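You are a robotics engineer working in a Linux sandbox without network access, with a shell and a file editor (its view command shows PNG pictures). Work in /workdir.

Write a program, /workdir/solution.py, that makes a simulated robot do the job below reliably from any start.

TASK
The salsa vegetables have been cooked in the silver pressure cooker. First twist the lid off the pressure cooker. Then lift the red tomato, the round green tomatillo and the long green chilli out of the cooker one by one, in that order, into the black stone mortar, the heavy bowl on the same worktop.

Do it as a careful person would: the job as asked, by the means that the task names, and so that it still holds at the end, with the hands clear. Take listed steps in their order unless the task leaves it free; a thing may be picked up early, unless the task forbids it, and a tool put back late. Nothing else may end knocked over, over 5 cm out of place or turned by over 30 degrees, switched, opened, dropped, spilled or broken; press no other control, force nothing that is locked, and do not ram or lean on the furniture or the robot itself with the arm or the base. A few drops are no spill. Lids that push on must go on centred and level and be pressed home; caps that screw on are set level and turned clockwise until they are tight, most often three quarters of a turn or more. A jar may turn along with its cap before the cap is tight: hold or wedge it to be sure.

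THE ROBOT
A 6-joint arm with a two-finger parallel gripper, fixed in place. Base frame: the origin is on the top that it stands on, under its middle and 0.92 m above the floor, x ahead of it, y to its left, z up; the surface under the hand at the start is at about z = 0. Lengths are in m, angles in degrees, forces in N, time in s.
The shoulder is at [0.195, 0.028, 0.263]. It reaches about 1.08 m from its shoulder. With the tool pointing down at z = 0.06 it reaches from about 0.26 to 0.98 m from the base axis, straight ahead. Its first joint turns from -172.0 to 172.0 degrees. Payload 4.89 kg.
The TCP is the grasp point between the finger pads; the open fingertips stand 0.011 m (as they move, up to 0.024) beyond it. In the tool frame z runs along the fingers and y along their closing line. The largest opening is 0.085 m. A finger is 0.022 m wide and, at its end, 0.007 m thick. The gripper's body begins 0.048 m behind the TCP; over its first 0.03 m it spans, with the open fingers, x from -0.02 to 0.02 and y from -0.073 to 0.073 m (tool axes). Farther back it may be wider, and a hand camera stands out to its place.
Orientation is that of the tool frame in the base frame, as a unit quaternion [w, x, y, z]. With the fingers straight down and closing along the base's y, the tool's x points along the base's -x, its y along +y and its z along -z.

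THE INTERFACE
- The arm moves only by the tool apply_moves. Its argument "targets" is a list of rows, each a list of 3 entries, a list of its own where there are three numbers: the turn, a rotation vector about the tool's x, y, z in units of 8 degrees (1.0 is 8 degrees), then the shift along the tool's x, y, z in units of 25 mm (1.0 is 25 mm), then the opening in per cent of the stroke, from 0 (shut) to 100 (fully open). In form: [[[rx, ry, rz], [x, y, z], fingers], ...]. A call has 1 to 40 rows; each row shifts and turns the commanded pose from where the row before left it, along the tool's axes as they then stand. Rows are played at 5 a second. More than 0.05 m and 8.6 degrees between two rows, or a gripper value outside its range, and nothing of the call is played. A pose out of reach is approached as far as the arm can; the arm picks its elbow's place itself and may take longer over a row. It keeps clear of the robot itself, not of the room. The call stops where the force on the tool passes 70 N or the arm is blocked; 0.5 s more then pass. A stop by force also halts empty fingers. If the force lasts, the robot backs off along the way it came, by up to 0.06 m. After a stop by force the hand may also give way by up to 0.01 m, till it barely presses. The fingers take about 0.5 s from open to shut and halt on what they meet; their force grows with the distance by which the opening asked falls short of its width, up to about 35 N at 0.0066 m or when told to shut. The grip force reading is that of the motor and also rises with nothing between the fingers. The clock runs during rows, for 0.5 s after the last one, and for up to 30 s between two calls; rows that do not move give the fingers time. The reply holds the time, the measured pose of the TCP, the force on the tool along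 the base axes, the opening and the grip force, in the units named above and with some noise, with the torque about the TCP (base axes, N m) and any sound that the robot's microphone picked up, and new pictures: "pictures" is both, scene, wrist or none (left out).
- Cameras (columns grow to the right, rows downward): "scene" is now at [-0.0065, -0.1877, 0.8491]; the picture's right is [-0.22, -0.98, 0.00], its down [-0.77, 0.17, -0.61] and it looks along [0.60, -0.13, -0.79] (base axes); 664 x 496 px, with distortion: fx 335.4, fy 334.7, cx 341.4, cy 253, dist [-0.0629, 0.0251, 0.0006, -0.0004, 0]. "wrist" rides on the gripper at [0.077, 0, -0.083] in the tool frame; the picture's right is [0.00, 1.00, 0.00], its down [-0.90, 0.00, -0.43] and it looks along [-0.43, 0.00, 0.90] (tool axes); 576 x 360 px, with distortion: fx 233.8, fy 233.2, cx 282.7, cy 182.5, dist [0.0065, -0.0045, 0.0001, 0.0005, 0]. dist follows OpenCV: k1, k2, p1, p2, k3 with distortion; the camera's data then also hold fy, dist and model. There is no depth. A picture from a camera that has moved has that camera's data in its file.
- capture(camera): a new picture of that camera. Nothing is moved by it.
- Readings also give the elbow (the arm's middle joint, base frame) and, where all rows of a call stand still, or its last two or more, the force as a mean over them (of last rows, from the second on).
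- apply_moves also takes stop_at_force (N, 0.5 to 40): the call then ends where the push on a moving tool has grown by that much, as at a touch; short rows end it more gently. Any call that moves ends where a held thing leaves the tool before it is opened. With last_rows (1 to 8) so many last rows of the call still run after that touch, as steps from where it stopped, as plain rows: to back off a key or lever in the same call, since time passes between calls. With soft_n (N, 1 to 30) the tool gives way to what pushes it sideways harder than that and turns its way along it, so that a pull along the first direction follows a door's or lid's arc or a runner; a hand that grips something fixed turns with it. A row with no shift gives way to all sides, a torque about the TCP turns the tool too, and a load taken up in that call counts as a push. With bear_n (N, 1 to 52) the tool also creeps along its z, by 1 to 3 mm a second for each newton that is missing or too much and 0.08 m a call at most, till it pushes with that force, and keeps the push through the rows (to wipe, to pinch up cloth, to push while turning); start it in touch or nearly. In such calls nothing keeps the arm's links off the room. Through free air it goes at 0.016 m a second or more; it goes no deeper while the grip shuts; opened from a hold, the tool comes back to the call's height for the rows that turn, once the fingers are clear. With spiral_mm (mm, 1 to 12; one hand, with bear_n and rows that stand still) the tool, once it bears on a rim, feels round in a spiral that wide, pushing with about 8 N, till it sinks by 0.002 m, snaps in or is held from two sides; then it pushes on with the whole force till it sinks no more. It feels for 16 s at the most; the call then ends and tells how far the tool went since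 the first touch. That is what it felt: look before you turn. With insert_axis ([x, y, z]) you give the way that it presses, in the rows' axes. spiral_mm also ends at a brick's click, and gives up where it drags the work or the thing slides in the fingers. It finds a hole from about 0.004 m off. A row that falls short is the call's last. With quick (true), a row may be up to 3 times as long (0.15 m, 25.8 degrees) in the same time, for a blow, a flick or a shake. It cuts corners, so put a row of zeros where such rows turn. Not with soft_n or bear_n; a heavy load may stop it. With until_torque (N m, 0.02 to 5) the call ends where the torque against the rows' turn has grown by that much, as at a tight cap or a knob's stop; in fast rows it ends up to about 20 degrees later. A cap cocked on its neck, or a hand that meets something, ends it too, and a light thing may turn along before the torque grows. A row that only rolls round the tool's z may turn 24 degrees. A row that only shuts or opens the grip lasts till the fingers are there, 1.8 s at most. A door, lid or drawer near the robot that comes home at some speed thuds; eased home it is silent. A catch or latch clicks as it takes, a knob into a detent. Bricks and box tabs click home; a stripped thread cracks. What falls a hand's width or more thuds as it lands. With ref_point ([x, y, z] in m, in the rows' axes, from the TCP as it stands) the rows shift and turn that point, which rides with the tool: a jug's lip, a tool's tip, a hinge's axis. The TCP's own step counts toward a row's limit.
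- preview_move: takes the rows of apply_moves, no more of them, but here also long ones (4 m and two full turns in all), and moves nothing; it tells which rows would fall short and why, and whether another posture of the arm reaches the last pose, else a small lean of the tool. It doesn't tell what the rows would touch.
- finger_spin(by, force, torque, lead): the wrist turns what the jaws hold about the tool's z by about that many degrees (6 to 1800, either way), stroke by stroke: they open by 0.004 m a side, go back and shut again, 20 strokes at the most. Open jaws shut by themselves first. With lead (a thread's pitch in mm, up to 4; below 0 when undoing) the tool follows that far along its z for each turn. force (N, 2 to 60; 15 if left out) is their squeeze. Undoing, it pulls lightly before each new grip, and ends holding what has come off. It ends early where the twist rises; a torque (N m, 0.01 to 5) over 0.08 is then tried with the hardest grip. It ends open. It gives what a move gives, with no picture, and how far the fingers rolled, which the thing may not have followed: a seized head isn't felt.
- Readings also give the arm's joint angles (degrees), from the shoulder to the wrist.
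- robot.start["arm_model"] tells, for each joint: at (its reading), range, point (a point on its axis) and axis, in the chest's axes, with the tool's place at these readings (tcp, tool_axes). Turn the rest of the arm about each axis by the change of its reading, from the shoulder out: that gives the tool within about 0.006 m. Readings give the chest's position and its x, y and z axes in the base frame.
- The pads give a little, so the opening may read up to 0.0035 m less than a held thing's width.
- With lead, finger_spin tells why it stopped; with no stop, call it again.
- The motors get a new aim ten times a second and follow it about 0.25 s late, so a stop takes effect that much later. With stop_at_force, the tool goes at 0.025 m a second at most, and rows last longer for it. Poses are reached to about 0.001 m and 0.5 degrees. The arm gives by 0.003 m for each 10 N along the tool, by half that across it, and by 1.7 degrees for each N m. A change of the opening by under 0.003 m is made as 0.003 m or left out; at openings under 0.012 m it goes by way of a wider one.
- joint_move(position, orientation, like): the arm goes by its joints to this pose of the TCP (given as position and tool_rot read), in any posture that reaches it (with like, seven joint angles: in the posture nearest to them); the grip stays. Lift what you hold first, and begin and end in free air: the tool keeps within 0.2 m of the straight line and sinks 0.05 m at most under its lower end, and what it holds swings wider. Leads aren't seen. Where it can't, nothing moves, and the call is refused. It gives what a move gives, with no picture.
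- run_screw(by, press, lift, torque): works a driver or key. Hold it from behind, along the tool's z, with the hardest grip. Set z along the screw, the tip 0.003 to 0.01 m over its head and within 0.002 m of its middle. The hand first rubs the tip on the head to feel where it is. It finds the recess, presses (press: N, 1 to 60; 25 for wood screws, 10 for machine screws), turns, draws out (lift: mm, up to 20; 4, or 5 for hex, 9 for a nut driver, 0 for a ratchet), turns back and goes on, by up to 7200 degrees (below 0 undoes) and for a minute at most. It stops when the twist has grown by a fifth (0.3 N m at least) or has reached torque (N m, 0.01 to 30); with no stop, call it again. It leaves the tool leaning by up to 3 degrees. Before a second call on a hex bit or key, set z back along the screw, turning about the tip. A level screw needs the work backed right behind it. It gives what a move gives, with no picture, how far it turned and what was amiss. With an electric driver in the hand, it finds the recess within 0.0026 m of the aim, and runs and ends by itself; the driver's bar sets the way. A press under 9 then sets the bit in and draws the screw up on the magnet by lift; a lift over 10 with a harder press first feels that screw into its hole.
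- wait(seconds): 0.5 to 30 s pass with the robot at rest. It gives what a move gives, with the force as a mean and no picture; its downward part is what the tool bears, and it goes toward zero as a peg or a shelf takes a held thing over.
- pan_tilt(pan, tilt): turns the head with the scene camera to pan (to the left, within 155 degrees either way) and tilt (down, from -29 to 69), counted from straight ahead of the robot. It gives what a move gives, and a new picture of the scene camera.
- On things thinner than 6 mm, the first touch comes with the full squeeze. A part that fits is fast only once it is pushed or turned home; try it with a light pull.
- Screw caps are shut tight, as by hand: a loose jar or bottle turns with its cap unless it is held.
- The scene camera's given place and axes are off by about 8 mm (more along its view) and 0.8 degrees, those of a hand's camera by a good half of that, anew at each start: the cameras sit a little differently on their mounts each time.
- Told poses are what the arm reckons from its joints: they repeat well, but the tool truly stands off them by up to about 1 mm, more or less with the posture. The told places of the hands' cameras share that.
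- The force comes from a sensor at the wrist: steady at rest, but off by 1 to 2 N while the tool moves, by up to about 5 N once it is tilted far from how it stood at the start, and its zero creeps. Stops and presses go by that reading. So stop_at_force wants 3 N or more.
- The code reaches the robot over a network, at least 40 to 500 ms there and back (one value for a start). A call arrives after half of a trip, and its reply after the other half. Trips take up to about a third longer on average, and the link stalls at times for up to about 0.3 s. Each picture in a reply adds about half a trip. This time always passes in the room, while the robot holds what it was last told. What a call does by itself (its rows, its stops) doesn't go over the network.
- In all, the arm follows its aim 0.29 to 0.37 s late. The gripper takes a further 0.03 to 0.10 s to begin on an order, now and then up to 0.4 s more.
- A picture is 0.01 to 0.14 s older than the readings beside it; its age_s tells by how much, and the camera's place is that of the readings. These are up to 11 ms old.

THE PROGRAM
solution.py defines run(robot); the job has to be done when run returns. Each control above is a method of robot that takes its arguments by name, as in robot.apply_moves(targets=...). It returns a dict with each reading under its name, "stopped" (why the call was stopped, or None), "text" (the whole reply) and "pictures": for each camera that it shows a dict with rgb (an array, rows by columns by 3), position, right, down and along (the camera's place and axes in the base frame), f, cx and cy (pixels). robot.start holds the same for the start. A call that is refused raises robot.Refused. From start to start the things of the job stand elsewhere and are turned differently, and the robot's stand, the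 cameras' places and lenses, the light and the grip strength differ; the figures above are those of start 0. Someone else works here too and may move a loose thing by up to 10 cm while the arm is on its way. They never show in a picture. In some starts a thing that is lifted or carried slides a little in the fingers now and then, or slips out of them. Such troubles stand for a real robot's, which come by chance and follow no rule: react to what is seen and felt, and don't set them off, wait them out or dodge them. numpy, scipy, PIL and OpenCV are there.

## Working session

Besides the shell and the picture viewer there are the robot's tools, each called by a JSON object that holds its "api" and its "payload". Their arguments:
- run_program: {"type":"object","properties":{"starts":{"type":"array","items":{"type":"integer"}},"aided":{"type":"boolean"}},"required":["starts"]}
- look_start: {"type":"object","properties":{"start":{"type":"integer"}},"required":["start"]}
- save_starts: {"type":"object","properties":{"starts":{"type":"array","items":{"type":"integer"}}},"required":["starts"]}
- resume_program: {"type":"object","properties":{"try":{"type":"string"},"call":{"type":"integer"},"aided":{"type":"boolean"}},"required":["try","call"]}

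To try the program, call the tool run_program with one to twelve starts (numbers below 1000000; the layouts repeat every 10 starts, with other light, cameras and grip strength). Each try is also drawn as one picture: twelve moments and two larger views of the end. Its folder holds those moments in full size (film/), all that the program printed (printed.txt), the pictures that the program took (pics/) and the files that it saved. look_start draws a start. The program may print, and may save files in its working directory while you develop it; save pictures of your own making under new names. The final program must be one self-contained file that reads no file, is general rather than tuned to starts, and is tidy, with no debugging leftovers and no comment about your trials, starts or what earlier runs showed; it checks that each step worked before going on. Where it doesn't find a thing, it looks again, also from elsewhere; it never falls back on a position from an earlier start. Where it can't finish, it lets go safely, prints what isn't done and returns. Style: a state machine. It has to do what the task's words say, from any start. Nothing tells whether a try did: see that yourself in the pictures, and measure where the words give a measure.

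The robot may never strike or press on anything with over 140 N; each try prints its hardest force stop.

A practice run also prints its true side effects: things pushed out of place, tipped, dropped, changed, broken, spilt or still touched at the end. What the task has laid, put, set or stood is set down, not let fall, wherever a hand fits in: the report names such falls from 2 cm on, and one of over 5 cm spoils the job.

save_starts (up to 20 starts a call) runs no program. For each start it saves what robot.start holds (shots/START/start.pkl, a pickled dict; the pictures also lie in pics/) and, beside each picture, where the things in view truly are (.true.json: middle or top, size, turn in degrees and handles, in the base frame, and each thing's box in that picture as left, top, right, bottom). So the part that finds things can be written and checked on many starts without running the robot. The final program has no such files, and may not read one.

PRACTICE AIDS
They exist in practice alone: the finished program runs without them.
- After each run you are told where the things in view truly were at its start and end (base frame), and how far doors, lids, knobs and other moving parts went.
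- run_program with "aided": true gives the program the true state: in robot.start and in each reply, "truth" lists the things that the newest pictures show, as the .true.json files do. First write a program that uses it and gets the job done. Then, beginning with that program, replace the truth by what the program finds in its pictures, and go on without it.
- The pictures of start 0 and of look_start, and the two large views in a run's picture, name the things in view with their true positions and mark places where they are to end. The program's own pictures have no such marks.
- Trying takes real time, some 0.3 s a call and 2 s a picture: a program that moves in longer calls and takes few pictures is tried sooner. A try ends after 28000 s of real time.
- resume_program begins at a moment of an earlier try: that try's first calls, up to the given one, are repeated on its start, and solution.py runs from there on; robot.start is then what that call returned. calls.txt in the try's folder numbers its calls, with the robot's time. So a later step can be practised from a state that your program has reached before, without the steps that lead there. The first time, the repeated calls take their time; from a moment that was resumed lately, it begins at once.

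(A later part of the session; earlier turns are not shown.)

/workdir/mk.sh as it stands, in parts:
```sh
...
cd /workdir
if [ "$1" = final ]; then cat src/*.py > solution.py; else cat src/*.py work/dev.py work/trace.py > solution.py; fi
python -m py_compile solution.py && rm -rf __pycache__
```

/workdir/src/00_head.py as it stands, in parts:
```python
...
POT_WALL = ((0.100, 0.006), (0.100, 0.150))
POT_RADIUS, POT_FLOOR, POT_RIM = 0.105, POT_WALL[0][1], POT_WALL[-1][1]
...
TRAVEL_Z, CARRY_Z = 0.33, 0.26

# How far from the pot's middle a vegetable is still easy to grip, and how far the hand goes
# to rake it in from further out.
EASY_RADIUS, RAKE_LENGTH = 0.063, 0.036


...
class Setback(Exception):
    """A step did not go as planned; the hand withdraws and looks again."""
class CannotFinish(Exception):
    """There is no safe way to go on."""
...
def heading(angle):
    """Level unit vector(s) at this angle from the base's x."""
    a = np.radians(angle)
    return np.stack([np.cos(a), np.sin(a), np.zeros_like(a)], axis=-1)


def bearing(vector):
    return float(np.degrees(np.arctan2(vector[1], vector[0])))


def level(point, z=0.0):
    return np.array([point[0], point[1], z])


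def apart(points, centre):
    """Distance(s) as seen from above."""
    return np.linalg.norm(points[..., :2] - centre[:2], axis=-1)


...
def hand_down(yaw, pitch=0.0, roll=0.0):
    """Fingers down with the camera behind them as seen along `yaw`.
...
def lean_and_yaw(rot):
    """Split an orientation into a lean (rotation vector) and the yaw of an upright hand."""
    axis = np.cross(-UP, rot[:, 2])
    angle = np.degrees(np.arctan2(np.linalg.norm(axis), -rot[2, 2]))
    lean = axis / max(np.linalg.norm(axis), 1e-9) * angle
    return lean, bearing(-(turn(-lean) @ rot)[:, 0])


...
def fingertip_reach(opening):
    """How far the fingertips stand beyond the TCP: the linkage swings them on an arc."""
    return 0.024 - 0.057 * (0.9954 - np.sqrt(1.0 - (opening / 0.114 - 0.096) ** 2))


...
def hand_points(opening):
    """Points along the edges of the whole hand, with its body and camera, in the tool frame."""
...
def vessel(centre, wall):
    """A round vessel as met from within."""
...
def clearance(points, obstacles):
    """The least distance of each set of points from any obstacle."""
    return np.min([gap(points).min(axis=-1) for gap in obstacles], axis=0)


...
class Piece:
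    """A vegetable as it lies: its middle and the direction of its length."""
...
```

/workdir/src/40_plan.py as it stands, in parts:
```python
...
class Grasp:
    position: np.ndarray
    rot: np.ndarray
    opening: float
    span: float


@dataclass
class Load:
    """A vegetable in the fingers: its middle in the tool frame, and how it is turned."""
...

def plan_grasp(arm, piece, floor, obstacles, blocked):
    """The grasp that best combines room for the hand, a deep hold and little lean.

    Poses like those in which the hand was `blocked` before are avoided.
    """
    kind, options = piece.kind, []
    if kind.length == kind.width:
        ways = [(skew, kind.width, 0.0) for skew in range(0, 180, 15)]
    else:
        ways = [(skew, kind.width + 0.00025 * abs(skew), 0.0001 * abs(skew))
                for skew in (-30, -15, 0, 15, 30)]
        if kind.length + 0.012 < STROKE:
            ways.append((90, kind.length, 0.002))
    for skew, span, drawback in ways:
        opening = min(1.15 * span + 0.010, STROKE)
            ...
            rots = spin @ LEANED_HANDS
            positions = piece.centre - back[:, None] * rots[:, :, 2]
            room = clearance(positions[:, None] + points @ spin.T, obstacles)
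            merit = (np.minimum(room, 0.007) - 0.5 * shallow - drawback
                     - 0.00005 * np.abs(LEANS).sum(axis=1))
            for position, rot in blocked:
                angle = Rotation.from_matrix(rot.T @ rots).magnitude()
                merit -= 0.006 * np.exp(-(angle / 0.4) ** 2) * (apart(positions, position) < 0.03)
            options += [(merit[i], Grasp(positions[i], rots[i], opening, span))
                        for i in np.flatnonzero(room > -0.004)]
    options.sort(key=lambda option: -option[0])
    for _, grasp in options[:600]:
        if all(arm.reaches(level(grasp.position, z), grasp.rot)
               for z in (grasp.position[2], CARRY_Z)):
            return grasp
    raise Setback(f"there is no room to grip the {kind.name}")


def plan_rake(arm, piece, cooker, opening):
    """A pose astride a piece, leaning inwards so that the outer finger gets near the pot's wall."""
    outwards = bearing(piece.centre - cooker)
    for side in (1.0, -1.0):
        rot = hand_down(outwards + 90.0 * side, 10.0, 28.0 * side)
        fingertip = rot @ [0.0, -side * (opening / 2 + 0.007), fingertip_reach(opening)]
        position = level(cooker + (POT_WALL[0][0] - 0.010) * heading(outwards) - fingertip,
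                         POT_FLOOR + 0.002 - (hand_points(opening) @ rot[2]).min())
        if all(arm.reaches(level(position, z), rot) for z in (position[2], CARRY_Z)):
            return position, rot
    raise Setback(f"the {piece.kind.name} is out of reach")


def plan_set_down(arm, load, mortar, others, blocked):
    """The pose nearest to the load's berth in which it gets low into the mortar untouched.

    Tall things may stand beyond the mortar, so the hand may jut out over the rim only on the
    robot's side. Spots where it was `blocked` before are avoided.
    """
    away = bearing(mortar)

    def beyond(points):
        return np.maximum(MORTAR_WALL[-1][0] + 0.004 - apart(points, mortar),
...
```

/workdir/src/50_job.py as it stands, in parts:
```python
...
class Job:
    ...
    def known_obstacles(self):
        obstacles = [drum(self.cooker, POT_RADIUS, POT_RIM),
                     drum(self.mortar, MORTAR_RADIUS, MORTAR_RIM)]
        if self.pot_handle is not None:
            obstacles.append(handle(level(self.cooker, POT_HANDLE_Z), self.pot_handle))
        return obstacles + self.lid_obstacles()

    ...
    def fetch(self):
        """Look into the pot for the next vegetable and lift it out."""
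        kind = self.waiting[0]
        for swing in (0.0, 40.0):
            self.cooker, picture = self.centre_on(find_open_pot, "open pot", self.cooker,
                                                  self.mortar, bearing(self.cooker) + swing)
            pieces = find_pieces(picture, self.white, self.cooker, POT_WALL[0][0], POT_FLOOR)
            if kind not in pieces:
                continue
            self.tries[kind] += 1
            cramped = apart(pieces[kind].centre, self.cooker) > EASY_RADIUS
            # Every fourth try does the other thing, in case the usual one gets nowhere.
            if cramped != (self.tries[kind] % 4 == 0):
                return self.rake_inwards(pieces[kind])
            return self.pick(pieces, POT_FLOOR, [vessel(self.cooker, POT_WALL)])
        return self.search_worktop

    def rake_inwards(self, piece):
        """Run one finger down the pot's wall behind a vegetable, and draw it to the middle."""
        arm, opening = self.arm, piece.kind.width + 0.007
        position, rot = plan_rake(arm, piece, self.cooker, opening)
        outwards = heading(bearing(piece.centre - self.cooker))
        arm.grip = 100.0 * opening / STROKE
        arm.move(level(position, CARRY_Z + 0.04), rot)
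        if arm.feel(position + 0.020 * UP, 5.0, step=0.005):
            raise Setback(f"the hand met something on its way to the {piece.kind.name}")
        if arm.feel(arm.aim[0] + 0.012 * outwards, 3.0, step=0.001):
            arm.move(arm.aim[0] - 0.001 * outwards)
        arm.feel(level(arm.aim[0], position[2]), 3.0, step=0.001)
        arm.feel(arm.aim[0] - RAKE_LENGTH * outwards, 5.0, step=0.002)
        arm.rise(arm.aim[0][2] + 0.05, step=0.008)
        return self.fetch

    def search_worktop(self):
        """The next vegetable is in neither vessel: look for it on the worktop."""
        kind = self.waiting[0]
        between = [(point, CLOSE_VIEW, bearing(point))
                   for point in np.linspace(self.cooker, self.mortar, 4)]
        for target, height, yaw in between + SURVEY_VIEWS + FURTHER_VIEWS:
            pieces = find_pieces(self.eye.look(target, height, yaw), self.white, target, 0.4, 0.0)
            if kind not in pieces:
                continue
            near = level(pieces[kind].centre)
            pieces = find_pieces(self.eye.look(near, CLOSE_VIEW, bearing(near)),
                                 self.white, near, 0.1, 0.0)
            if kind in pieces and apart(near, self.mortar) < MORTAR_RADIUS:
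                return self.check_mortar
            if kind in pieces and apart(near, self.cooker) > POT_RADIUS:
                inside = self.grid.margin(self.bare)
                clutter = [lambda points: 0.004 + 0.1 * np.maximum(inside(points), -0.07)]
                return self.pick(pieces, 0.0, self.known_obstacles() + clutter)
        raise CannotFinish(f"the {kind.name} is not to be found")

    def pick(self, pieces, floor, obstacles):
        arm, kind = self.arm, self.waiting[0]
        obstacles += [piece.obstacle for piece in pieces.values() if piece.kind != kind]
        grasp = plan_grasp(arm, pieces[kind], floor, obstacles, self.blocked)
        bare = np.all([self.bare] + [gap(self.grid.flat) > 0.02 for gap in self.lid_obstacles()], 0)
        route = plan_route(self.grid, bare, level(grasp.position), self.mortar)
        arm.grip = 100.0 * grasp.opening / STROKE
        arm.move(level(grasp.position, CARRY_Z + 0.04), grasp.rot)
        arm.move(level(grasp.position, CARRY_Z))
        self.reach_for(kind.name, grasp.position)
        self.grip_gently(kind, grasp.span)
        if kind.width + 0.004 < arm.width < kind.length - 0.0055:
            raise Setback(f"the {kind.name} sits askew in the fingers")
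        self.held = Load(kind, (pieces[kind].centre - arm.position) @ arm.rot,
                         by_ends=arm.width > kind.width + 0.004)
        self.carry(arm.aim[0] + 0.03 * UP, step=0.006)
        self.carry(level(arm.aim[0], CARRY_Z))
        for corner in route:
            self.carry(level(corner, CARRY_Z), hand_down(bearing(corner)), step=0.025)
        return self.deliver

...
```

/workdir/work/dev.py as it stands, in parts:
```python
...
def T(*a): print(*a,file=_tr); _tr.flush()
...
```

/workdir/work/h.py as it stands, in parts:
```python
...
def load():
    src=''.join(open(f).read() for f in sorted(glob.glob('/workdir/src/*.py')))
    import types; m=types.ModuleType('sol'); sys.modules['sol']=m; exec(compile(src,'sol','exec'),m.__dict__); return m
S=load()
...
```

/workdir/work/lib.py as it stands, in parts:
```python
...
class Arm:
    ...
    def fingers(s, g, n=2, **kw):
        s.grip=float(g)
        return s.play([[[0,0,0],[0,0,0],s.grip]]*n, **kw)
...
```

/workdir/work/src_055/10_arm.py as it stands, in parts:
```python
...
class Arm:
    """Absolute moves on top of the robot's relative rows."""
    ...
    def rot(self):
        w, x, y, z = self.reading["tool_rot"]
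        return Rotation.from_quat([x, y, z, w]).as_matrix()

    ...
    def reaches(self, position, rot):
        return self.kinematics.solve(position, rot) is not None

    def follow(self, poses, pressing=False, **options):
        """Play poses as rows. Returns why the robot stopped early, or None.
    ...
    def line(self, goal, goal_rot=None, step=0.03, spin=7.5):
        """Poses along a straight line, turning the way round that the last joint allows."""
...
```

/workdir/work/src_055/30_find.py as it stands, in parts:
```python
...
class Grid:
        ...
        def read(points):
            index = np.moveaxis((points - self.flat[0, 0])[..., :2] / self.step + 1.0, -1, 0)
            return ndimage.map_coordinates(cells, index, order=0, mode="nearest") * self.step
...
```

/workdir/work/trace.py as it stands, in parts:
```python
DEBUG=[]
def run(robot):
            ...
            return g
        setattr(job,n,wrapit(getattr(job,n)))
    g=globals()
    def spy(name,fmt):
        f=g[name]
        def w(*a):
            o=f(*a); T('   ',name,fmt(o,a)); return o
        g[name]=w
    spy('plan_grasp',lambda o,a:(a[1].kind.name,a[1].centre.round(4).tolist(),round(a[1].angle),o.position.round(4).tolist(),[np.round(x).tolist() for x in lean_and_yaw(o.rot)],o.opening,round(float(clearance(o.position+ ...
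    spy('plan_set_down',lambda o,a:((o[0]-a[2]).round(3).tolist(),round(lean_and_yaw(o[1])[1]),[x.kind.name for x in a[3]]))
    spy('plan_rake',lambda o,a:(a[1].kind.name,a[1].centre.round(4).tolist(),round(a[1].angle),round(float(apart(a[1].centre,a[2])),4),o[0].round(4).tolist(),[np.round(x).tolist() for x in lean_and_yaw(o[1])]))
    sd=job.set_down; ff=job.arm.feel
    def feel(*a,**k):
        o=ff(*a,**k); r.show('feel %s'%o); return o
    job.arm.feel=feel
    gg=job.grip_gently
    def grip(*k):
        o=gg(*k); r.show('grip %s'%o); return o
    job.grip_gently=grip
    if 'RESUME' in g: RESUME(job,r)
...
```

```bash
cd /workdir; ls runs | tail -5; cat runs/064*/trace.txt | cut -c1-210 | sed -n 1,200p; cat work/t24.py; cat work/t26.py
```

```text
060_start8
061_start8
062_start8
063_start8
064_start8
> fetch 225.0
     #1 apply rows 26 g 85.0  232.3 [0.5596, -0.5124, 0.3503] [0.8, -0.4, -0.3] 0.085 0.1  
     #2 apply rows 2 g 85.0  233.7 [0.5611, -0.5124, 0.3531] [0.5, -0.1, -0.1] 0.085 0.1  
    plan_rake ('tomato', [0.4649, -0.5198, 0.029], 129, 0.072, [0.481, -0.5052, 0.0431], [[-12.0, 27.0, 0.0], -45.0])
     #4 apply rows 5 g 55.0  236.3 [0.4815, -0.5054, 0.3003] [0.9, -0.9, -0.2] 0.0554 0.0  
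     #5 apply rows 40 g 55.0 {'stop_at_force': 5.0} 245.4 [0.4819, -0.5056, 0.1024] [0.2, -0.7, 0.0] 0.0554 0.0  
     #6 apply rows 8 g 55.0 {'stop_at_force': 5.0} 247.9 [0.4819, -0.5055, 0.0628] [0.4, -1.2, 0.4] 0.0554 0.1  
   feel False 247.9 [0.4819, -0.5055, 0.0628] [0.4, -1.2, 0.4] 0.0554 0.1
     #7 apply rows 12 g 55.0 {'stop_at_force': 3.0} 250.7 [0.4767, -0.5104, 0.0628] [0.7, -0.3, -0.6] 0.0554 0.0 stopped in row 10: the force on the tool chan 
   feel True 250.7 [0.4767, -0.5104, 0.0628] [0.7, -0.3, -0.6] 0.0554 0.0
     #8 apply rows 2 g 55.0  252.0 [0.4779, -0.5092, 0.0629] [-0.2, -0.7, -0.7] 0.0554 0.1  
     #9 apply rows 20 g 55.0 {'stop_at_force': 3.0} 256.9 [0.4781, -0.5097, 0.0421] [0.3, -1.7, 0.7] 0.0558 0.7  
   feel False 256.9 [0.4781, -0.5097, 0.0421] [0.3, -1.7, 0.7] 0.0558 0.7
     #10 apply rows 18 g 55.0 {'stop_at_force': 5.0} 261.5 [0.5045, -0.4852, 0.0407] [0.1, -1.4, 0.0] 0.0558 0.0  
   feel False 261.5 [0.5045, -0.4852, 0.0407] [0.1, -1.4, 0.0] 0.0558 0.0
     #11 apply rows 8 g 55.0  264.0 [0.5046, -0.4849, 0.0911] [0.6, -0.6, -0.9] 0.0554 0.1  
> fetch 264.0
     #12 apply rows 9 g 55.0  266.8 [0.5032, -0.485, 0.3304] [0.6, -0.6, -0.5] 0.0554 0.1  
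     #13 apply rows 6 g 85.0  269.0 [0.5597, -0.5098, 0.3529] [0.6, -0.6, -0.5] 0.085 0.0  
    plan_grasp ('tomato', [0.4978, -0.495, 0.029], 133, [0.4978, -0.495, 0.0304], [[0.0, -0.0, 0.0], -137.0], 0.085, 0.0092)
     #15 apply rows 16 g 85.0  274.4 [0.4968, -0.4949, 0.3004] [0.4, -0.7, 0.6] 0.085 0.0  
     #16 apply rows 3 g 85.0  275.9 [0.4966, -0.4946, 0.2596] [0.1, -0.9, 0.3] 0.085 0.1  
     #17 apply rows 40 g 85.0 {'stop_at_force': 6.0} 284.9 [0.4968, -0.4949, 0.0644] [0.0, -0.9, 0.5] 0.085 0.0  
     #18 apply rows 4 g 85.0 {'stop_at_force': 6.0} 286.7 [0.4981, -0.4949, 0.0421] [0.4, -0.4, 0.2] 0.085 0.0  
   feel False 286.7 [0.4981, -0.4949, 0.0421] [0.4, -0.4, 0.2] 0.085 0.0
     #19 apply rows 7 g 85.0 {'stop_at_force': 4.0} 289.0 [0.498, -0.4951, 0.0305] [0.6, -0.4, 0.7] 0.085 0.0  
   feel False 289.0 [0.498, -0.4951, 0.0305] [0.6, -0.4, 0.7] 0.085 0.0
     #20 apply rows 2 g 67.8  290.6 [0.4984, -0.4942, 0.0302] [-0.2, -0.6, 0.3] 0.0683 0.9  
     #21 apply rows 2 g 73.4  292.1 [0.4982, -0.495, 0.0303] [-0.2, -0.5, 0.5] 0.0733 0.1  
     #22 apply rows 2 g 65.4  293.7 [0.4982, -0.4951, 0.0307] [0.0, -0.6, 1.4] 0.0667 3.5  
   grip None 293.7 [0.4982, -0.4951, 0.0307] [0.0, -0.6, 1.4] 0.0667 3.5
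     #23 apply rows 5 g 65.4  295.6 [0.498, -0.4948, 0.0605] [0.0, -0.8, -1.0] 0.0667 2.4  
     #24 apply rows 10 g 65.4  298.7 [0.4983, -0.4939, 0.2604] [0.1, -0.4, -0.7] 0.0667 2.1  
     #25 apply rows 15 g 65.4  302.6 [0.371, -0.4324, 0.2606] [0.2, -0.4, -0.4] 0.0667 2.3  
     #26 apply rows 22 g 65.4  308.0 [0.6106, 0.0479, 0.2592] [0.2, -1.0, -1.5] 0.0667 2.8  
> deliver 308.0
     #27 apply rows 1 g 65.4  309.2 [0.6105, 0.0477, 0.2591] [0.2, -0.8, -1.3] 0.0667 2.5  
     #28 apply rows 12 g 65.4  312.5 [0.8206, 0.132, 0.2587] [-0.3, -0.3, -0.7] 0.0667 2.2  
    plan_set_down ([0.02, 0.005, 0.072], 9, [])
     #30 apply rows 3 g 65.4  314.8 [0.8264, 0.1355, 0.2083] [0.1, -0.8, -0.3] 0.0667 2.5  
     #31 apply rows 18 g 65.4 {'stop_at_force': 5.0} 319.4 [0.8276, 0.1333, 0.1227] [-0.1, -0.2, 0.0] 0.0667 1.9  
   feel False 319.4 [0.8276, 0.1333, 0.1227] [-0.1, -0.2, 0.0] 0.0667 1.9
     #32 apply rows 33 g 65.4 {'stop_at_force': 3.0} 326.3 [0.8274, 0.1335, 0.0679] [-0.5, -0.3, -0.5] 0.0663 2.3 stopped in row 30: the force on the tool chan 
   feel True 326.3 [0.8274, 0.1335, 0.0679] [-0.5, -0.3, -0.5] 0.0663 2.3
     #33 apply rows 2 g 76.3  327.9 [0.8273, 0.1335, 0.0684] [-0.6, -0.3, 0.2] 0.0764 0.1  
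     #34 apply rows 8 g 76.3  330.5 [0.8272, 0.1337, 0.1185] [-0.2, -0.6, -0.4] 0.0764 0.0  
> check_mortar 330.5
     #35 apply rows 9 g 76.3  333.2 [0.8266, 0.1348, 0.3299] [0.5, -0.2, 0.1] 0.0764 0.0  
     #36 apply rows 3 g 85.0  334.8 [0.8427, 0.1361, 0.3584] [0.1, -0.8, 0.1] 0.085 0.0  
> fetch 334.8
     #38 apply rows 25 g 85.0  341.6 [0.5591, -0.5093, 0.3566] [0.8, -0.3, -0.2] 0.085 0.1  
     #39 apply rows 2 g 85.0  342.9 [0.5604, -0.5104, 0.3534] [0.7, 0.0, -0.6] 0.085 0.0  
    plan_grasp ('tomatillo', [0.5653, -0.4788, 0.026], 97, [0.5629, -0.4804, 0.036], [[9.0, -13.0, 0.0], -38.0], 0.0629, 0.0086)
     #41 apply rows 5 g 62.9  346.2 [0.563, -0.4802, 0.2997] [0.3, -0.4, 0.6] 0.0632 0.1  
     #42 apply rows 3 g 62.9  347.9 [0.5631, -0.4803, 0.2596] [-0.1, 0.0, 0.9] 0.0632 0.0  
     #43 apply rows 40 g 62.9 {'stop_at_force': 6.0} 356.9 [0.5631, -0.4831, 0.064] [0.1, -0.5, 0.7] 0.0632 0.0  
     #44 apply rows 3 g 62.9 {'stop_at_force': 6.0} 358.5 [0.5625, -0.4807, 0.0477] [-0.1, -0.6, 0.7] 0.0632 0.1  
   feel False 358.5 [0.5625, -0.4807, 0.0477] [-0.1, -0.6, 0.7] 0.0632 0.1
     #45 apply rows 6 g 62.9 {'stop_at_force': 4.0} 360.7 [0.5625, -0.4812, 0.0366] [0.1, 0.3, 1.0] 0.0632 0.0  
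   feel False 360.7 [0.5625, -0.4812, 0.0366] [0.1, 0.3, 1.0] 0.0632 0.0
     #46 apply rows 2 g 41.6  362.3 [0.5625, -0.4812, 0.0368] [0.1, 0.2, 1.4] 0.0429 3.0  
     #47 apply rows 2 g 48.6  363.8 [0.5626, -0.481, 0.0359] [0.0, 0.0, 0.7] 0.0491 0.1  
     #48 apply rows 2 g 40.6  366.1 [0.5626, -0.4811, 0.0363] [-0.3, -0.1, 1.0] 0.0429 5.0  
   grip None 366.1 [0.5626, -0.4811, 0.0363] [-0.3, -0.1, 1.0] 0.0429 5.0
     #49 apply rows 5 g 40.6  368.1 [0.5626, -0.4807, 0.0665] [0.2, -0.1, -0.8] 0.0429 5.1  
     #50 apply rows 10 g 40.6  371.0 [0.5614, -0.4804, 0.2607] [0.1, -0.4, -0.1] 0.0429 5.3  
     #51 apply rows 12 g 40.6  374.4 [0.579, -0.1935, 0.2608] [0.0, -0.9, -0.3] 0.0429 4.4  
     #52 apply rows 10 g 40.6  377.3 [0.6084, 0.0464, 0.2614] [0.0, -0.5, -0.1] 0.0429 5.2  
> deliver 377.3
     #53 apply rows 1 g 40.6  378.4 [0.6084, 0.0463, 0.2612] [-0.2, -0.5, -0.2] 0.0429 4.5  
     #54 apply rows 12 g 40.6  381.8 [0.8214, 0.1303, 0.2606] [0.1, -0.7, -0.3] 0.0429 4.9  
    plan_set_down ([-0.03, 0.02, 0.078], -41, ['tomato'])
     #56 apply rows 9 g 40.6  385.4 [0.7772, 0.1488, 0.2099] [0.3, 0.4, -0.2] 0.0429 4.3  
     #57 apply rows 17 g 40.6 {'stop_at_force': 5.0} 389.8 [0.7782, 0.1485, 0.1281] [0.0, -0.4, -0.2] 0.0429 4.4  
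   feel False 389.8 [0.7782, 0.1485, 0.1281] [0.0, -0.4, -0.2] 0.0429 4.4
     #58 apply rows 33 g 40.6 {'stop_at_force': 3.0} 396.3 [0.7786, 0.1491, 0.076] [0.2, 0.1, 0.5] 0.0425 4.6 stopped in row 28: the force on the tool chan 
   feel True 396.3 [0.7786, 0.1491, 0.076] [0.2, 0.1, 0.5] 0.0425 4.6
     #59 apply rows 2 g 52.5  397.9 [0.7786, 0.149, 0.0759] [0.2, -0.2, 0.9] 0.0526 0.1  
     #60 apply rows 8 g 52.5  400.5 [0.7785, 0.1491, 0.1259] [-0.1, -0.6, -0.7] 0.0526 0.1  
> check_mortar 400.5
     #61 apply rows 8 g 52.5  403.1 [0.7785, 0.1478, 0.3295] [-0.6, -0.3, -0.2] 0.0526 0.0  
     #62 apply rows 9 g 85.0  405.9 [0.8421, 0.1338, 0.3576] [-0.2, -0.8, 0.1] 0.085 0.1  
> fetch 405.9
     #64 apply rows 25 g 85.0  412.6 [0.5588, -0.5108, 0.3498] [0.5, -0.4, -0.3] 0.085 0.0  
     #65 apply rows 2 g 85.0  413.9 [0.5612, -0.5101, 0.3529] [-0.1, -0.1, -0.5] 0.085 0.0  
    plan_rake ('chilli', [0.5694, -0.5314, 0.0185], -139, 0.0786, [0.558, -0.5156, 0.0407], [[-27.0, -11.0, 0.0], 43.0])
     #67 apply rows 18 g 31.0  419.1 [0.5581, -0.5155, 0.3002] [-0.7, -0.3, 1.0] 0.0316 0.1  
     #68 apply rows 40 g 31.0 {'stop_at_force': 5.0} 428.1 [0.5577, -0.5146, 0.1016] [-0.3, -0.2, 1.6] 0.0316 0.0  
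     #69 apply rows 8 g 31.0 {'stop_at_force': 5.0} 430.6 [0.5577, -0.5142, 0.0623] [-0.7, 0.0, 1.3] 0.0316 0.1  
   feel False 430.6 [0.5577, -0.5142, 0.0623] [-0.7, 0.0, 1.3] 0.0316 0.1
     #70 apply rows 12 g 31.0 {'stop_at_force': 3.0} 432.3 [0.5591, -0.5158, 0.0618] [-0.6, 0.4, 0.8] 0.0312 0.0 stopped in row 4: the force on the tool chang 
   feel True 432.3 [0.5591, -0.5158, 0.0618] [-0.6, 0.4, 0.8] 0.0312 0.0
     #71 apply rows 2 g 31.0  433.6 [0.5582, -0.5158, 0.0615] [-0.4, -0.5, 0.7] 0.0316 0.1  
     #72 apply rows 22 g 31.0 {'stop_at_force': 3.0} 438.8 [0.5594, -0.5149, 0.0442] [-0.5, -0.4, 1.0] 0.0312 0.0 stopped in row 21: the force on the tool chan 
   feel True 438.8 [0.5594, -0.5149, 0.0442] [-0.5, -0.4, 1.0] 0.0312 0.0
     #73 apply rows 18 g 31.0 {'stop_at_force': 5.0} 443.2 [0.5396, -0.4921, 0.0459] [-0.3, -0.6, 3.8] 0.0316 1.3 stopped in row 18: the force on the tool chan 
   feel True 443.2 [0.5396, -0.4921, 0.0459] [-0.3, -0.6, 3.8] 0.0316 1.3
     #74 apply rows 8 g 31.0  445.8 [0.54, -0.4919, 0.0941] [-0.2, -0.2, 0.7] 0.0316 0.0  
> fetch 445.8
     #75 apply rows 9 g 31.0  448.5 [0.5421, -0.4925, 0.3275] [-0.3, 0.1, 0.6] 0.0316 0.1  
     #76 apply rows 2 g 31.0  449.9 [0.5396, -0.4926, 0.3304] [-0.5, -0.4, 0.5] 0.0316 0.1  
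     #77 apply rows 18 g 85.0  454.4 [0.5613, -0.5122, 0.3529] [-0.2, -0.1, -0.1] 0.085 0.0  
    plan_grasp ('chilli', [0.5592, -0.5168, 0.0185], 47, [0.5514, -0.5121, 0.0386], [[-13.0, -21.0, 0.0], -134.0], 0.0376, 0.0073)
     #79 apply rows 19 g 37.6  460.3 [0.5516, -0.5123, 0.3001] [-0.4, -0.1, 1.3] 0.0378 0.1  
     #80 apply rows 3 g 37.6  461.8 [0.5519, -0.5125, 0.2604] [0.0, -0.1, 1.4] 0.0378 0.0  
     #81 apply rows 40 g 37.6 {'stop_at_force': 6.0} 470.8 [0.5523, -0.5107, 0.0627] [-0.1, -0.7, 1.3] 0.0378 0.1  
     #82 apply rows 2 g 37.6 {'stop_at_force': 6.0} 472.3 [0.5514, -0.5113, 0.0505] [0.1, 0.1, 1.7] 0.0378 0.1  
   feel False 472.3 [0.5514, -0.5113, 0.0505] [0.1, 0.1, 1.7] 0.0378 0.1
     #83 apply rows 6 g 37.6 {'stop_at_force': 4.0} 474.4 [0.5514, -0.5118, 0.0384] [-0.2, -0.3, 1.5] 0.0378 0.1  
   feel False 474.4 [0.5514, -0.5118, 0.0384] [-0.2, -0.3, 1.5] 0.0378 0.1
     #84 apply rows 2 g 20.7  476.0 [0.5514, -0.5118, 0.0385] [-0.7, -0.5, 1.7] 0.0218 2.3  
     #85 apply rows 2 g 27.7  477.5 [0.5514, -0.5117, 0.0385] [-0.7, -0.2, 1.7] 0.0281 0.1  
     #86 apply rows 2 g 19.7  479.1 [0.5514, -0.5118, 0.0386] [-0.7, -0.2, 1.8] 0.0218 4.6  
     #87 apply rows 2 g 26.7  480.8 [0.5514, -0.5117, 0.0385] [-0.8, -0.5, 1.3] 0.0265 0.0  
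     #88 apply rows 2 g 18.7  482.3 [0.5514, -0.5117, 0.0387] [-0.8, -0.2, 1.7] 0.0215 8.0  
   grip None 482.3 [0.5514, -0.5117, 0.0387] [-0.8, -0.2, 1.7] 0.0215 8.0
     #89 apply rows 5 g 18.7  484.2 [0.5511, -0.5115, 0.0684] [-0.3, -0.2, 1.0] 0.0215 8.0  
     #90 apply rows 10 g 18.7  487.2 [0.5517, -0.5111, 0.2598] [-0.1, 0.2, 0.6] 0.0215 7.4  
     #91 apply rows 24 g 18.7  493.0 [0.5821, -0.1923, 0.2598] [0.2, -0.4, 0.0] 0.0215 7.3  
     #92 apply rows 10 g 18.7  495.6 [0.6083, 0.0124, 0.2591] [0.2, -0.2, 0.2] 0.0183 0.0 stopped in row 9: the held thing left the too 
     #93 wait  {'seconds': 0.5} 496.9 [0.6084, 0.0125, 0.259] [-0.1, -0.7, 0.4] 0.0183 0.1  
     #94 apply rows 2 g 15.5  498.3 [0.6084, 0.0125, 0.259] [0.3, -0.7, 0.3] 0.0156 0.0  
     #95 apply rows 2 g 12.3  499.6 [0.6084, 0.0125, 0.259] [0.0, -0.8, 0.4] 0.0125 0.1  
> withdraw 499.6
> check_mortar 499.6
     #96 apply rows 4 g 12.3  501.5 [0.6083, 0.0125, 0.3301] [0.0, 0.1, -0.3] 0.0125 0.0  
     #97 apply rows 10 g 85.0  504.5 [0.8419, 0.1352, 0.3576] [-0.5, 0.0, -0.1] 0.085 0.1  
     #99 apply rows 8 g 85.0  507.8 [0.8445, 0.1732, 0.3527] [0.0, -0.7, 0.4] 0.085 0.0  
> fetch 507.8
     #101 apply rows 26 g 85.0  514.6 [0.5595, -0.5103, 0.3527] [0.4, 0.3, 0.3] 0.085 0.1  
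     #103 apply rows 8 g 85.0  517.8 [0.575, -0.4722, 0.3532] [0.4, -0.3, 0.2] 0.085 0.1  
> search_worktop 517.8
     #105 apply rows 8 g 85.0  521.1 [0.5595, -0.509, 0.3526] [0.9, 0.1, -0.2] 0.085 0.1  
     #107 apply rows 10 g 85.0  524.6 [0.6667, -0.2934, 0.3533] [0.5, 0.0, -0.9] 0.085 0.0  
     #109 apply rows 13 g 85.0  528.8 [0.6142, 0.0324, 0.3528] [-0.2, -1.0, -0.3] 0.085 0.0  
    plan_grasp ('chilli', [0.5538, 0.0288, 0.0125], 154, [0.5538, 0.0288, 0.0246], [[0.0, -0.0, 0.0], -26.0], 0.0376, 0.0112)
     #111 apply rows 7 g 37.6  532.2 [0.5536, 0.0295, 0.3001] [0.3, -0.4, 0.6] 0.0371 0.0  
     #112 apply rows 3 g 37.6  533.7 [0.5538, 0.0296, 0.2606] [0.0, -0.4, 0.5] 0.0371 0.1  
     #113 apply rows 40 g 37.6 {'stop_at_force': 6.0} 542.6 [0.5544, 0.0296, 0.0603] [0.9, -0.4, 0.3] 0.0371 0.1  
     #114 apply rows 5 g 37.6 {'stop_at_force': 6.0} 544.6 [0.5543, 0.0299, 0.0348] [-0.1, -0.1, 0.5] 0.0371 0.0  
   feel False 544.6 [0.5543, 0.0299, 0.0348] [-0.1, -0.1, 0.5] 0.0371 0.0
     #115 apply rows 6 g 37.6 {'stop_at_force': 4.0} 546.8 [0.5545, 0.0289, 0.0252] [0.0, -0.2, 0.6] 0.0371 0.0  
   feel False 546.8 [0.5545, 0.0289, 0.0252] [0.0, -0.2, 0.6] 0.0371 0.0
     #116 apply rows 2 g 20.7  548.4 [0.5545, 0.0289, 0.0252] [0.5, -0.6, 0.9] 0.0238 5.4  
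   grip None 548.4 [0.5545, 0.0289, 0.0252] [0.5, -0.6, 0.9] 0.0238 5.4
     #117 apply rows 5 g 20.7  550.3 [0.5537, 0.0286, 0.055] [0.4, -0.1, -0.4] 0.0238 4.4  
     #118 apply rows 11 g 20.7  553.5 [0.5523, 0.0293, 0.2608] [0.0, 0.2, -0.3] 0.0238 5.2  
     #119 apply rows 6 g 20.7  555.8 [0.5797, 0.0471, 0.26] [0.0, -0.7, 0.3] 0.0238 4.4  
     #120 apply rows 1 g 20.7  556.9 [0.5796, 0.047, 0.2599] [0.0, -0.7, 0.3] 0.0238 4.3  
> deliver 556.9
     #121 apply rows 1 g 20.7  558.2 [0.5797, 0.047, 0.2599] [-0.1, -0.6, 0.3] 0.0238 5.6  
     #122 apply rows 13 g 20.7  561.7 [0.8204, 0.1309, 0.2613] [0.2, -0.5, -0.3] 0.0238 5.1  
    plan_set_down ([-0.025, -0.025, 0.092], -31, ['tomato', 'tomatillo'])
     #124 apply rows 7 g 20.7  566.5 [0.7811, 0.1029, 0.2119] [0.3, -0.1, 0.2] 0.0238 4.7  
     #125 apply rows 18 g 20.7 {'stop_at_force': 5.0} 571.1 [0.7817, 0.1038, 0.1235] [-0.1, -0.2, 0.1] 0.0238 5.0  
   feel False 571.1 [0.7817, 0.1038, 0.1235] [-0.1, -0.2, 0.1] 0.0238 5.0
     #126 apply rows 33 g 20.7 {'stop_at_force': 3.0} 577.6 [0.7825, 0.1037, 0.0711] [0.3, -0.3, 0.4] 0.0238 4.2 stopped in row 28: the force on the tool chan 
   feel True 577.6 [0.7825, 0.1037, 0.0711] [0.3, -0.3, 0.4] 0.0238 4.2
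     #127 apply rows 2 g 33.8  579.2 [0.7828, 0.1052, 0.0712] [2.5, 3.5, 0.1] 0.0331 0.0  
     #128 apply rows 8 g 33.8  581.8 [0.7817, 0.1037, 0.1204] [0.3, 0.2, -0.2] 0.0335 0.1  
> check_mortar 581.8
     #129 apply rows 8 g 33.8  584.3 [0.7819, 0.1049, 0.3293] [0.3, 0.1, 0.0] 0.0339 0.1  
     #130 apply rows 8 g 85.0  586.9 [0.8416, 0.1354, 0.3574] [-0.2, -0.2, -0.1] 0.085 0.0  
import sys; sys.path.insert(0,'work')
from h import *
class R: start=pickle.load(open(glob.glob('shots/*/start.pkl')[0],'rb'))
arm=S.Arm(R)
pot=np.array([0.49,-0.44,0]); ob=[S.vessel(pot,S.POT_WALL)]
for kind in S.VEGETABLES:
  for phi in ([0,20,45,90] if kind.length!=kind.width else [0]):
    out=[]
    t=time.time()
    for b in (0,70,140,210,280):
        for r in np.arange(0.09,0.03,-0.0005):
            c=pot+r*S.heading(b)+(0.006+kind.height/2)*S.UP
            h=(kind.length-kind.width)/2
            if max(S.apart(c+s*h*S.heading(b+90+phi),pot) for s in (-1,1))+kind.width/2<0.0995: break
        p=S.Piece(kind,c,b+90+phi)
        try:
            g=S.plan_grasp(arm,p,0.006,list(ob),[])
            room=S.clearance(g.position+S.hand_points(g.opening)@g.rot.T,ob)
            rel=g.rot.T@(c-g.position)
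            out.append('%5.1f(o%2.0f l%2.0f x%3.0f y%3.0f d%2.0f)'%(room*1e3,g.opening*1e3,np.degrees(np.arccos(-g.rot[2,2])),rel[0]*1e3,rel[1]*1e3,1e3*(S.fingertip_reach(g.span)-rel[2])))
        except S.Setback: out.append('none')
    print(kind.name,phi,round(r,3),*out,'%.1fs'%((time.time()-t)/5))
import sys; sys.path.insert(0,'work')
from h import *
class R: start=pickle.load(open(glob.glob('shots/*/start.pkl')[0],'rb'))
arm=S.Arm(R); K=S.VEGETABLES
for pot,ps in (([0.4815,-0.4385],[([0.4494,-0.4076],47),([0.4837,-0.4434],96),([0.5094,-0.4747],55)]),([0.5176,-0.4715],[([0.4862,-0.4405],47),([0.5203,-0.4768],96),([0.544,-0.5103],53)]),([0.4455,-0.4055],[([0.4143,-0.3749],49),([0.4492,-0.4099],96),([0.4745,-0.443],55)])):
    pot=S.level(pot); P=[S.Piece(k,S.level(c,0.006+k.height/2),a) for k,(c,a) in zip(K,ps)]
    for i,p in enumerate(P):
        ob=[S.vessel(pot,S.POT_WALL)]+[q.obstacle for q in P[i+1:]]
        t=time.time(); g=S.plan_grasp(arm,p,0.006,ob,[])
        print(p.kind.name,g.position.round(4),np.round(S.lean_and_yaw(g.rot)[0]),round(S.lean_and_yaw(g.rot)[1]),g.opening,(g.rot.T@(p.centre-g.position)).round(4),round(S.clearance(g.position+S.hand_points(g.opening)@g.rot.T,ob),4),round(time.time()-t,1))
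```

```bash
cd /workdir; python work/t26.py; cat > work/t28.py <<'E'
import sys; sys.path.insert(0,'work')
from h import *
class R: start=pickle.load(open(glob.glob('shots/*/start.pkl')[0],'rb'))
arm=S.Arm(R)
pot=np.array([0.49,-0.44,0]); ob=[S.vessel(pot,S.POT_WALL)]
for kind in S.VEGETABLES:
  for phi in ([0,30,60,90] if kind.length!=kind.width else [0]):
    out=[]
    for r in np.arange(0.045,0.085,0.005):
        b=-50
        c=pot+r*S.heading(b)+(0.006+kind.height/2)*S.UP
        h=(kind.length-kind.width)/2
        if max(S.apart(c+s*h*S.heading(b+90+phi),pot) for s in (-1,1))+kind.width/2>0.0995: break
        p=S.Piece(kind,c,b+90+phi)
        try:
            g=S.plan_grasp(arm,p,0.006,list(ob),[])
            room=S.clearance(g.position+S.hand_points(g.opening)@g.rot.T,ob)
            rel=g.rot.T@(c-g.position)
            out.append('r%2.0f:%4.1f(o%2.0f l%2.0f d%2.0f)'%(r*1e3,room*1e3,g.opening*1e3,np.degrees(np.arccos(-g.rot[2,2])),1e3*(S.fingertip_reach(g.span)-rel[2])))
        except S.Setback: out.append('none')
    print(kind.name,phi,*out)
E
python work/t28.py
```

```text
tomato [ 0.4496 -0.4078  0.0304] [ 7.  7. -0.] 137 0.085 [0.     0.     0.0014] 0.0079 0.5
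tomatillo [ 0.4841 -0.4439  0.0335] [ 4.  3. -0.] -54 0.0629 [0.     0.     0.0075] 0.0095 0.7
chilli [ 0.5058 -0.4721  0.0351] [ -9. -12.   0.] -125 0.0376 [0.     0.     0.0172] 0.0087 0.2
tomato [ 0.4864 -0.4407  0.0304] [ 7.  7. -0.] 137 0.085 [0.     0.     0.0014] 0.0077 0.5
tomatillo [ 0.5207 -0.4773  0.0335] [ 4.  3. -0.] -54 0.0629 [0.     0.     0.0075] 0.0115 0.7
chilli [ 0.5404 -0.5076  0.0351] [ -9. -12.   0.] -127 0.0376 [-0.      0.      0.0172] 0.0075 0.2
tomato [ 0.4145 -0.3751  0.0304] [ 7.  8. -0.] 139 0.085 [0.     0.     0.0014] 0.0069 0.5
tomatillo [ 0.4496 -0.4104  0.0335] [ 4.  3. -0.] -54 0.0629 [0.     0.     0.0075] 0.0109 0.7
chilli [ 0.4709 -0.4404  0.0351] [ -9. -12.   0.] -125 0.0376 [0.     0.     0.0172] 0.007 0.2
tomato 0 r45: 7.2(o65 l24 d10) r50: 7.3(o85 l15 d14) r55: 8.3(o85 l25 d14) r60: 7.3(o85 l30 d14) r65: 6.5(o85 l40 d14) r70: 2.1(o85 l35 d14)
tomato 30 r45: 9.4(o65 l24 d11) r50: 6.9(o65 l24 d10) r55: 7.1(o65 l34 d 8) r60: 7.2(o74 l32 d 8) r65: 5.8(o74 l34 d 6)
tomato 60 r45: 7.1(o65 l13 d14) r50: 7.6(o65 l18 d13) r55: 8.9(o65 l23 d11) r60: 6.8(o65 l26 d10)
tomato 90 r45:14.8(o65 l10 d14) r50: 9.9(o65 l10 d14) r55:11.5(o65 l15 d14) r60: 8.0(o65 l15 d14)
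tomatillo 0 r45: 8.5(o63 l10 d14) r50:10.0(o63 l10 d14) r55:12.3(o63 l15 d14) r60: 8.7(o63 l15 d14) r65: 7.5(o63 l20 d14) r70: 6.9(o63 l30 d14) r75: 2.5(o63 l25 d14)
chilli 0 r45: 7.2(o42 l15 d 6) r50: 7.3(o38 l21 d 4) r55: 8.5(o38 l23 d 2) r60: 8.4(o38 l26 d 1) r65: 6.8(o42 l28 d-1) r70:-0.4(o38 l24 d 2) r75: 0.6(o46 l38 d-3) r80:-3.2(o46 l42 d-4)
chilli 30 r45: 7.8(o38 l13 d 7) r50: 8.7(o38 l16 d 6) r55: 8.8(o38 l19 d 4) r60: 7.1(o38 l22 d 3) r65: 8.1(o38 l26 d 1) r70: 6.7(o38 l34 d-1)
chilli 60 r45: 7.3(o38 l 8 d 9) r50: 6.8(o38 l12 d 8) r55: 7.9(o38 l13 d 7) r60: 7.6(o38 l17 d 7)
chilli 90 r45: 6.8(o38 l 5 d11) r50:11.1(o38 l10 d10) r55:15.8(o38 l15 d 9) r60:10.9(o38 l15 d 9)
```

```bash
cd /workdir; python - <<'E'
import re
p='src/40_plan.py'; s=open(p).read()
s=s.replace("""    opening: float
    span: float

""","""    opening: float
    span: float
    merit: float

""")
s=s.replace('''def plan_grasp(arm, piece, floor, obstacles, blocked):
    """The grasp that best combines room for the hand, a deep hold and little lean.

    Poses like those in which the hand was `blocked` before are avoided.
    """
    kind, options = piece.kind, []
''','''def plan_grasp(arm, kind, pieces, floor, obstacles, blocked):
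    """The grasp that best combines room for the hand, a deep hold and little lean, or None.

    Poses like those in which the hand was `blocked` before are avoided.
    """
    piece, options = pieces[kind], []
    obstacles = obstacles + [other.obstacle for other in pieces.values() if other is not piece]
''')
s=s.replace('''            options += [(merit[i], Grasp(positions[i], rots[i], opening, span))
                        for i in np.flatnonzero(room > -0.004)]
    options.sort(key=lambda option: -option[0])
    for _, grasp in options[:600]:
        if all(arm.reaches(level(grasp.position, z), grasp.rot)
               for z in (grasp.position[2], CARRY_Z)):
            return grasp
    raise Setback(f"there is no room to grip the {kind.name}")
''','''            options += [Grasp(positions[i], rots[i], opening, span, merit[i])
                        for i in np.flatnonzero(room > -0.004)]
    for grasp in sorted(options, key=lambda option: -option.merit)[:600]:
        if all(arm.reaches(level(grasp.position, z), grasp.rot)
               for z in (grasp.position[2], CARRY_Z)):
            return grasp
    return None
''')
a=s.index('def plan_rake'); b=s.index('def plan_set_down')
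s=s[:a]+'''def plan_rake(arm, piece, cooker, opening):
    """Two poses astride a piece: with the outer finger by the pot's wall, and near its middle.

    The hand leans inwards at first, for its body is wider than its fingers.
    """
    outwards = bearing(piece.centre - cooker)

    def pose(side, roll, radius):
        rot = hand_down(outwards + 90.0 * side, 10.0, roll * side)
        fingertip = rot @ [0.0, -side * (opening / 2 + 0.007), fingertip_reach(opening)]
        return level(cooker + radius * heading(outwards) - fingertip,
                     POT_FLOOR + 0.003 - (hand_points(opening) @ rot[2]).min()), rot

    for side in (1.0, -1.0):
        poses = pose(side, 28.0, POT_WALL[0][0] - 0.010), pose(side, 16.0, 0.042 + opening / 2)
        if all(arm.reaches(level(position, z), rot)
               for position, rot in poses for z in (position[2], CARRY_Z)):
            return poses
    raise Setback(f"the {piece.kind.name} is out of reach")


'''+s[b:]
open(p,'w').write(s)

p='src/50_job.py'; s=open(p).read()
s=s.replace('''            self.tries[kind] += 1
            cramped = apart(pieces[kind].centre, self.cooker) > EASY_RADIUS
            # Every fourth try does the other thing, in case the usual one gets nowhere.
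            if cramped != (self.tries[kind] % 4 == 0):
                return self.rake_inwards(pieces[kind])
            return self.pick(pieces, POT_FLOOR, [vessel(self.cooker, POT_WALL)])
''','''            self.tries[kind] += 1
            grasp = plan_grasp(self.arm, kind, pieces, POT_FLOOR,
                               [vessel(self.cooker, POT_WALL)], self.blocked)
            # Every fourth try does the other thing, in case the usual one gets nowhere.
            if grasp is None or (grasp.merit < SURE_GRASP) != (self.tries[kind] % 4 == 0):
                return self.rake_inwards(pieces[kind])
            return self.pick(pieces[kind], grasp)
''')
s=s.replace('''        position, rot = plan_rake(arm, piece, self.cooker, opening)
''','''        (position, rot), drawn_in = plan_rake(arm, piece, self.cooker, opening)
''')
s=s.replace('''        arm.feel(arm.aim[0] - RAKE_LENGTH * outwards, 5.0, step=0.002)
''','''        arm.follow(arm.line(*drawn_in, step=0.002, spin=1.0), stop_at_force=5.0)
''')
s=s.replace('''                return self.pick(pieces, 0.0, self.known_obstacles() + clutter)
        raise CannotFinish(f"the {kind.name} is not to be found")

    def pick(self, pieces, floor, obstacles):
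        arm, kind = self.arm, self.waiting[0]
        obstacles += [piece.obstacle for piece in pieces.values() if piece.kind != kind]
        grasp = plan_grasp(arm, pieces[kind], floor, obstacles, self.blocked)
''','''                grasp = plan_grasp(self.arm, kind, pieces, 0.0,
                                   self.known_obstacles() + clutter, self.blocked)
                if grasp is None:
                    raise CannotFinish(f"there is no room to grip the {kind.name}")
                return self.pick(pieces[kind], grasp)
        raise CannotFinish(f"the {kind.name} is not to be found")

    def pick(self, piece, grasp):
        arm, kind = self.arm, piece.kind
''')
s=s.replace("Load(kind, (pieces[kind].centre - arm.position) @ arm.rot,","Load(kind, (piece.centre - arm.position) @ arm.rot,")
s=s.replace("kind.length - 0.0055:","kind.length - 0.0075:")
open(p,'w').write(s)

p='src/00_head.py'; s=open(p).read()
s=s.replace('''# How far from the pot's middle a vegetable is still easy to grip, and how far the hand goes
# to rake it in from further out.
EASY_RADIUS, RAKE_LENGTH = 0.063, 0.036
''','''# The least merit of a grasp in the pot; with less, the vegetable is first raked off the wall.
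SURE_GRASP = 0.0022
''')
open(p,'w').write(s)
p='src/30_find.py'; s=open(p).read()
s=re.sub(r"        if DEBUG:.*\n","",s)
open(p,'w').write(s)
p='work/trace.py'; s=open(p).read()
a=s.index("    spy('plan_grasp'"); b=s.index("    spy('plan_set_down'")
s=s[:a]+"    spy('plan_grasp',lambda o,a:o and (a[1].name,a[2][a[1]].centre.round(4).tolist(),round(a[2][a[1]].angle),o.position.round(4).tolist(),[np.round(x).tolist() for x in lean_and_yaw(o.rot)],o.opening,'merit',round(float(o.merit),4)))\n"+s[b:]
s=s.replace("o[0].round(4).tolist(),[np.round(x).tolist() for x in lean_and_yaw(o[1])]))\n    sd=","o[0][0].round(4).tolist(),[np.round(x).tolist() for x in lean_and_yaw(o[0][1])]))\n    sd=")
open(p,'w').write(s)
E
cat work/h.py; grep -h "plan_grasp\|cooker \[" runs/049*/trace.txt | cut -c1-150 | head -30; grep -h "grip None" runs/04[89]*/trace.txt | awk '{print $(NF-1),$NF}' | sort | head -40
```

```text
import sys, glob, pickle, time, json, numpy as np, cv2
from scipy.spatial.transform import Rotation
def load():
    src=''.join(open(f).read() for f in sorted(glob.glob('/workdir/src/*.py')))
    import types; m=types.ModuleType('sol'); sys.modules['sol']=m; exec(compile(src,'sol','exec'),m.__dict__); return m
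S=load()
np.set_printoptions(precision=4,suppress=True,linewidth=170)
class FakeArm:
    def __init__(s,l):
        w,x,y,z=l['tool_rot']; s.position=np.array(l['position']); s.rot=Rotation.from_quat([x,y,z,w]).as_matrix(); s.width=l['width']
def getlog(d,n=3,mount=None):
    log=[l for l in pickle.load(open(d+'/log.pkl','rb')) if 'wrist' in l['pictures'] and l.get('tag')!='']
    for l in log: l['pic']=S.Picture(l['pictures']['wrist'],FakeArm(l),np.zeros(6))
    if mount is None: mount=S.calibrate([l['pic'] for l in log[:n]])
    for l in log: l['pic'].set_mount(mount)
    return log,mount
def truth(l,name):
    for t in l['truth'] or []:
        if t['name']==name: return t
def axis(t,off):
    h=t['yaw']-90; return S.level(t['centre'])-off*S.heading(h),h
NAMES={'tomato':'plum tomato','tomatillo':'tomatillo','chilli':'jalapeno chilli'}
def mm(v): return None if v is None else np.round(np.array(v)[:2]*1e3,1).tolist()
   cooker [ 0.4814 -0.4389  0.    ] lid -45.0 pot -45.0 gap 0.0
   cooker [ 0.4807 -0.4388  0.    ] lid -26.0 pot -46.6 gap 20.6
   cooker [ 0.4801 -0.4393  0.    ] lid -0.4 pot -46.2 gap 45.8
   cooker [ 0.4798 -0.4394  0.    ] lid -0.6 pot -46.2 gap 45.6
   cooker [ 0.4803 -0.4392  0.    ] lid -0.6 pot -46.2 gap 45.6
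    plan_grasp ('tomato', [0.4494, -0.4076, 0.029], 47, [0.4495, -0.4078, 0.0304], [[9.0, 5.0, -0.0], 137.0], 0.085, 0.0087)
    plan_grasp ('tomatillo', [0.4837, -0.4434, 0.026], 96, [0.484, -0.444, 0.0335], [[4.0, 3.0, -0.0], -54.0], 0.0629, 0.0087)
    plan_grasp ('chilli', [0.5094, -0.4747, 0.0185], 55, [0.5058, -0.4721, 0.0351], [[-9.0, -12.0, 0.0], -125.0], 0.0376, 0.0076)
   cooker [ 0.5168 -0.4737  0.    ] lid -44.8 pot -44.8 gap 0.0
   cooker [ 0.5176 -0.4725  0.    ] lid -26.0 pot -47.0 gap 21.0
   cooker [ 0.5163 -0.4731  0.    ] lid -2.2 pot -46.8 gap 44.6
   cooker [ 0.5158 -0.4728  0.    ] lid -2.2 pot -46.8 gap 44.6
   cooker [ 0.5166 -0.4716  0.    ] lid -2.2 pot -46.8 gap 44.6
    plan_grasp ('tomato', [0.4862, -0.4405, 0.029], 47, [0.4863, -0.4407, 0.0304], [[9.0, 5.0, -0.0], 136.0], 0.085, 0.0089)
    plan_grasp ('tomatillo', [0.5203, -0.4768, 0.026], 98, [0.5207, -0.4773, 0.0335], [[4.0, 3.0, -0.0], -52.0], 0.0629, 0.0105)
    plan_grasp ('chilli', [0.544, -0.5103, 0.0185], 53, [0.5405, -0.5076, 0.0351], [[-9.0, -12.0, 0.0], -127.0], 0.0376, 0.0073)
   cooker [ 0.4837 -0.438   0.    ] lid -45.0 pot -45.0 gap 0.0
   cooker [ 0.4842 -0.4346  0.    ] lid -26.4 pot -46.8 gap 20.4
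   cooker [ 0.4842 -0.4353  0.    ] lid -1.2 pot -46.8 gap 45.6
   cooker [ 0.4843 -0.4354  0.    ] lid -1.2 pot -46.6 gap 45.4
   cooker [ 0.4846 -0.4337  0.    ] lid -1.2 pot -46.6 gap 45.4
    plan_grasp ('tomato', [0.4534, -0.4029, 0.029], 48, [0.4535, -0.4031, 0.0304], [[9.0, 5.0, -0.0], 138.0], 0.085, 0.0085)
    plan_grasp ('tomatillo', [0.4873, -0.4389, 0.026], 99, [0.4877, -0.4394, 0.0335], [[4.0, 3.0, -0.0], -51.0], 0.0629, 0.0119)
    plan_grasp ('chilli', [0.513, -0.4712, 0.0185], 54, [0.5093, -0.4686, 0.0351], [[-9.0, -12.0, 0.0], -126.0], 0.0376, 0.0081)
   cooker [ 0.518  -0.4043  0.    ] lid -45.0 pot -45.0 gap 0.0
   cooker [ 0.517  -0.4032  0.    ] lid -26.0 pot -46.8 gap 20.8
   cooker [ 0.5168 -0.4028  0.    ] lid -7.2 pot -46.8 gap 39.6
   cooker [ 0.5162 -0.4028  0.    ] lid -7.2 pot -46.8 gap 39.6
   cooker [ 0.5174 -0.4016  0.    ] lid -7.2 pot -46.8 gap 39.6
    plan_grasp ('tomato', [0.4858, -0.371, 0.029], 46, [0.4859, -0.3712, 0.0304], [[7.0, 7.0, -0.0], 136.0], 0.085, 0.0081)
0.022 5.6
0.022 7.8
0.0222 7.0
0.0223 7.5
0.0224 7.5
0.0224 8.4
0.0224 9.1
0.0225 10.3
0.0229 7.3
0.0431 6.7
0.0432 2.6
0.0432 5.5
0.0432 7.6
0.0432 8.5
0.0432 8.6
0.0433 7.2
0.0436 8.6
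0.0439 3.3
0.0667 5.1
0.0684 5.2
0.0684 5.7
0.0688 5.1
0.0688 5.1
0.0689 5.3
0.0691 4.6
0.0696 3.4
0.0697 3.3
```

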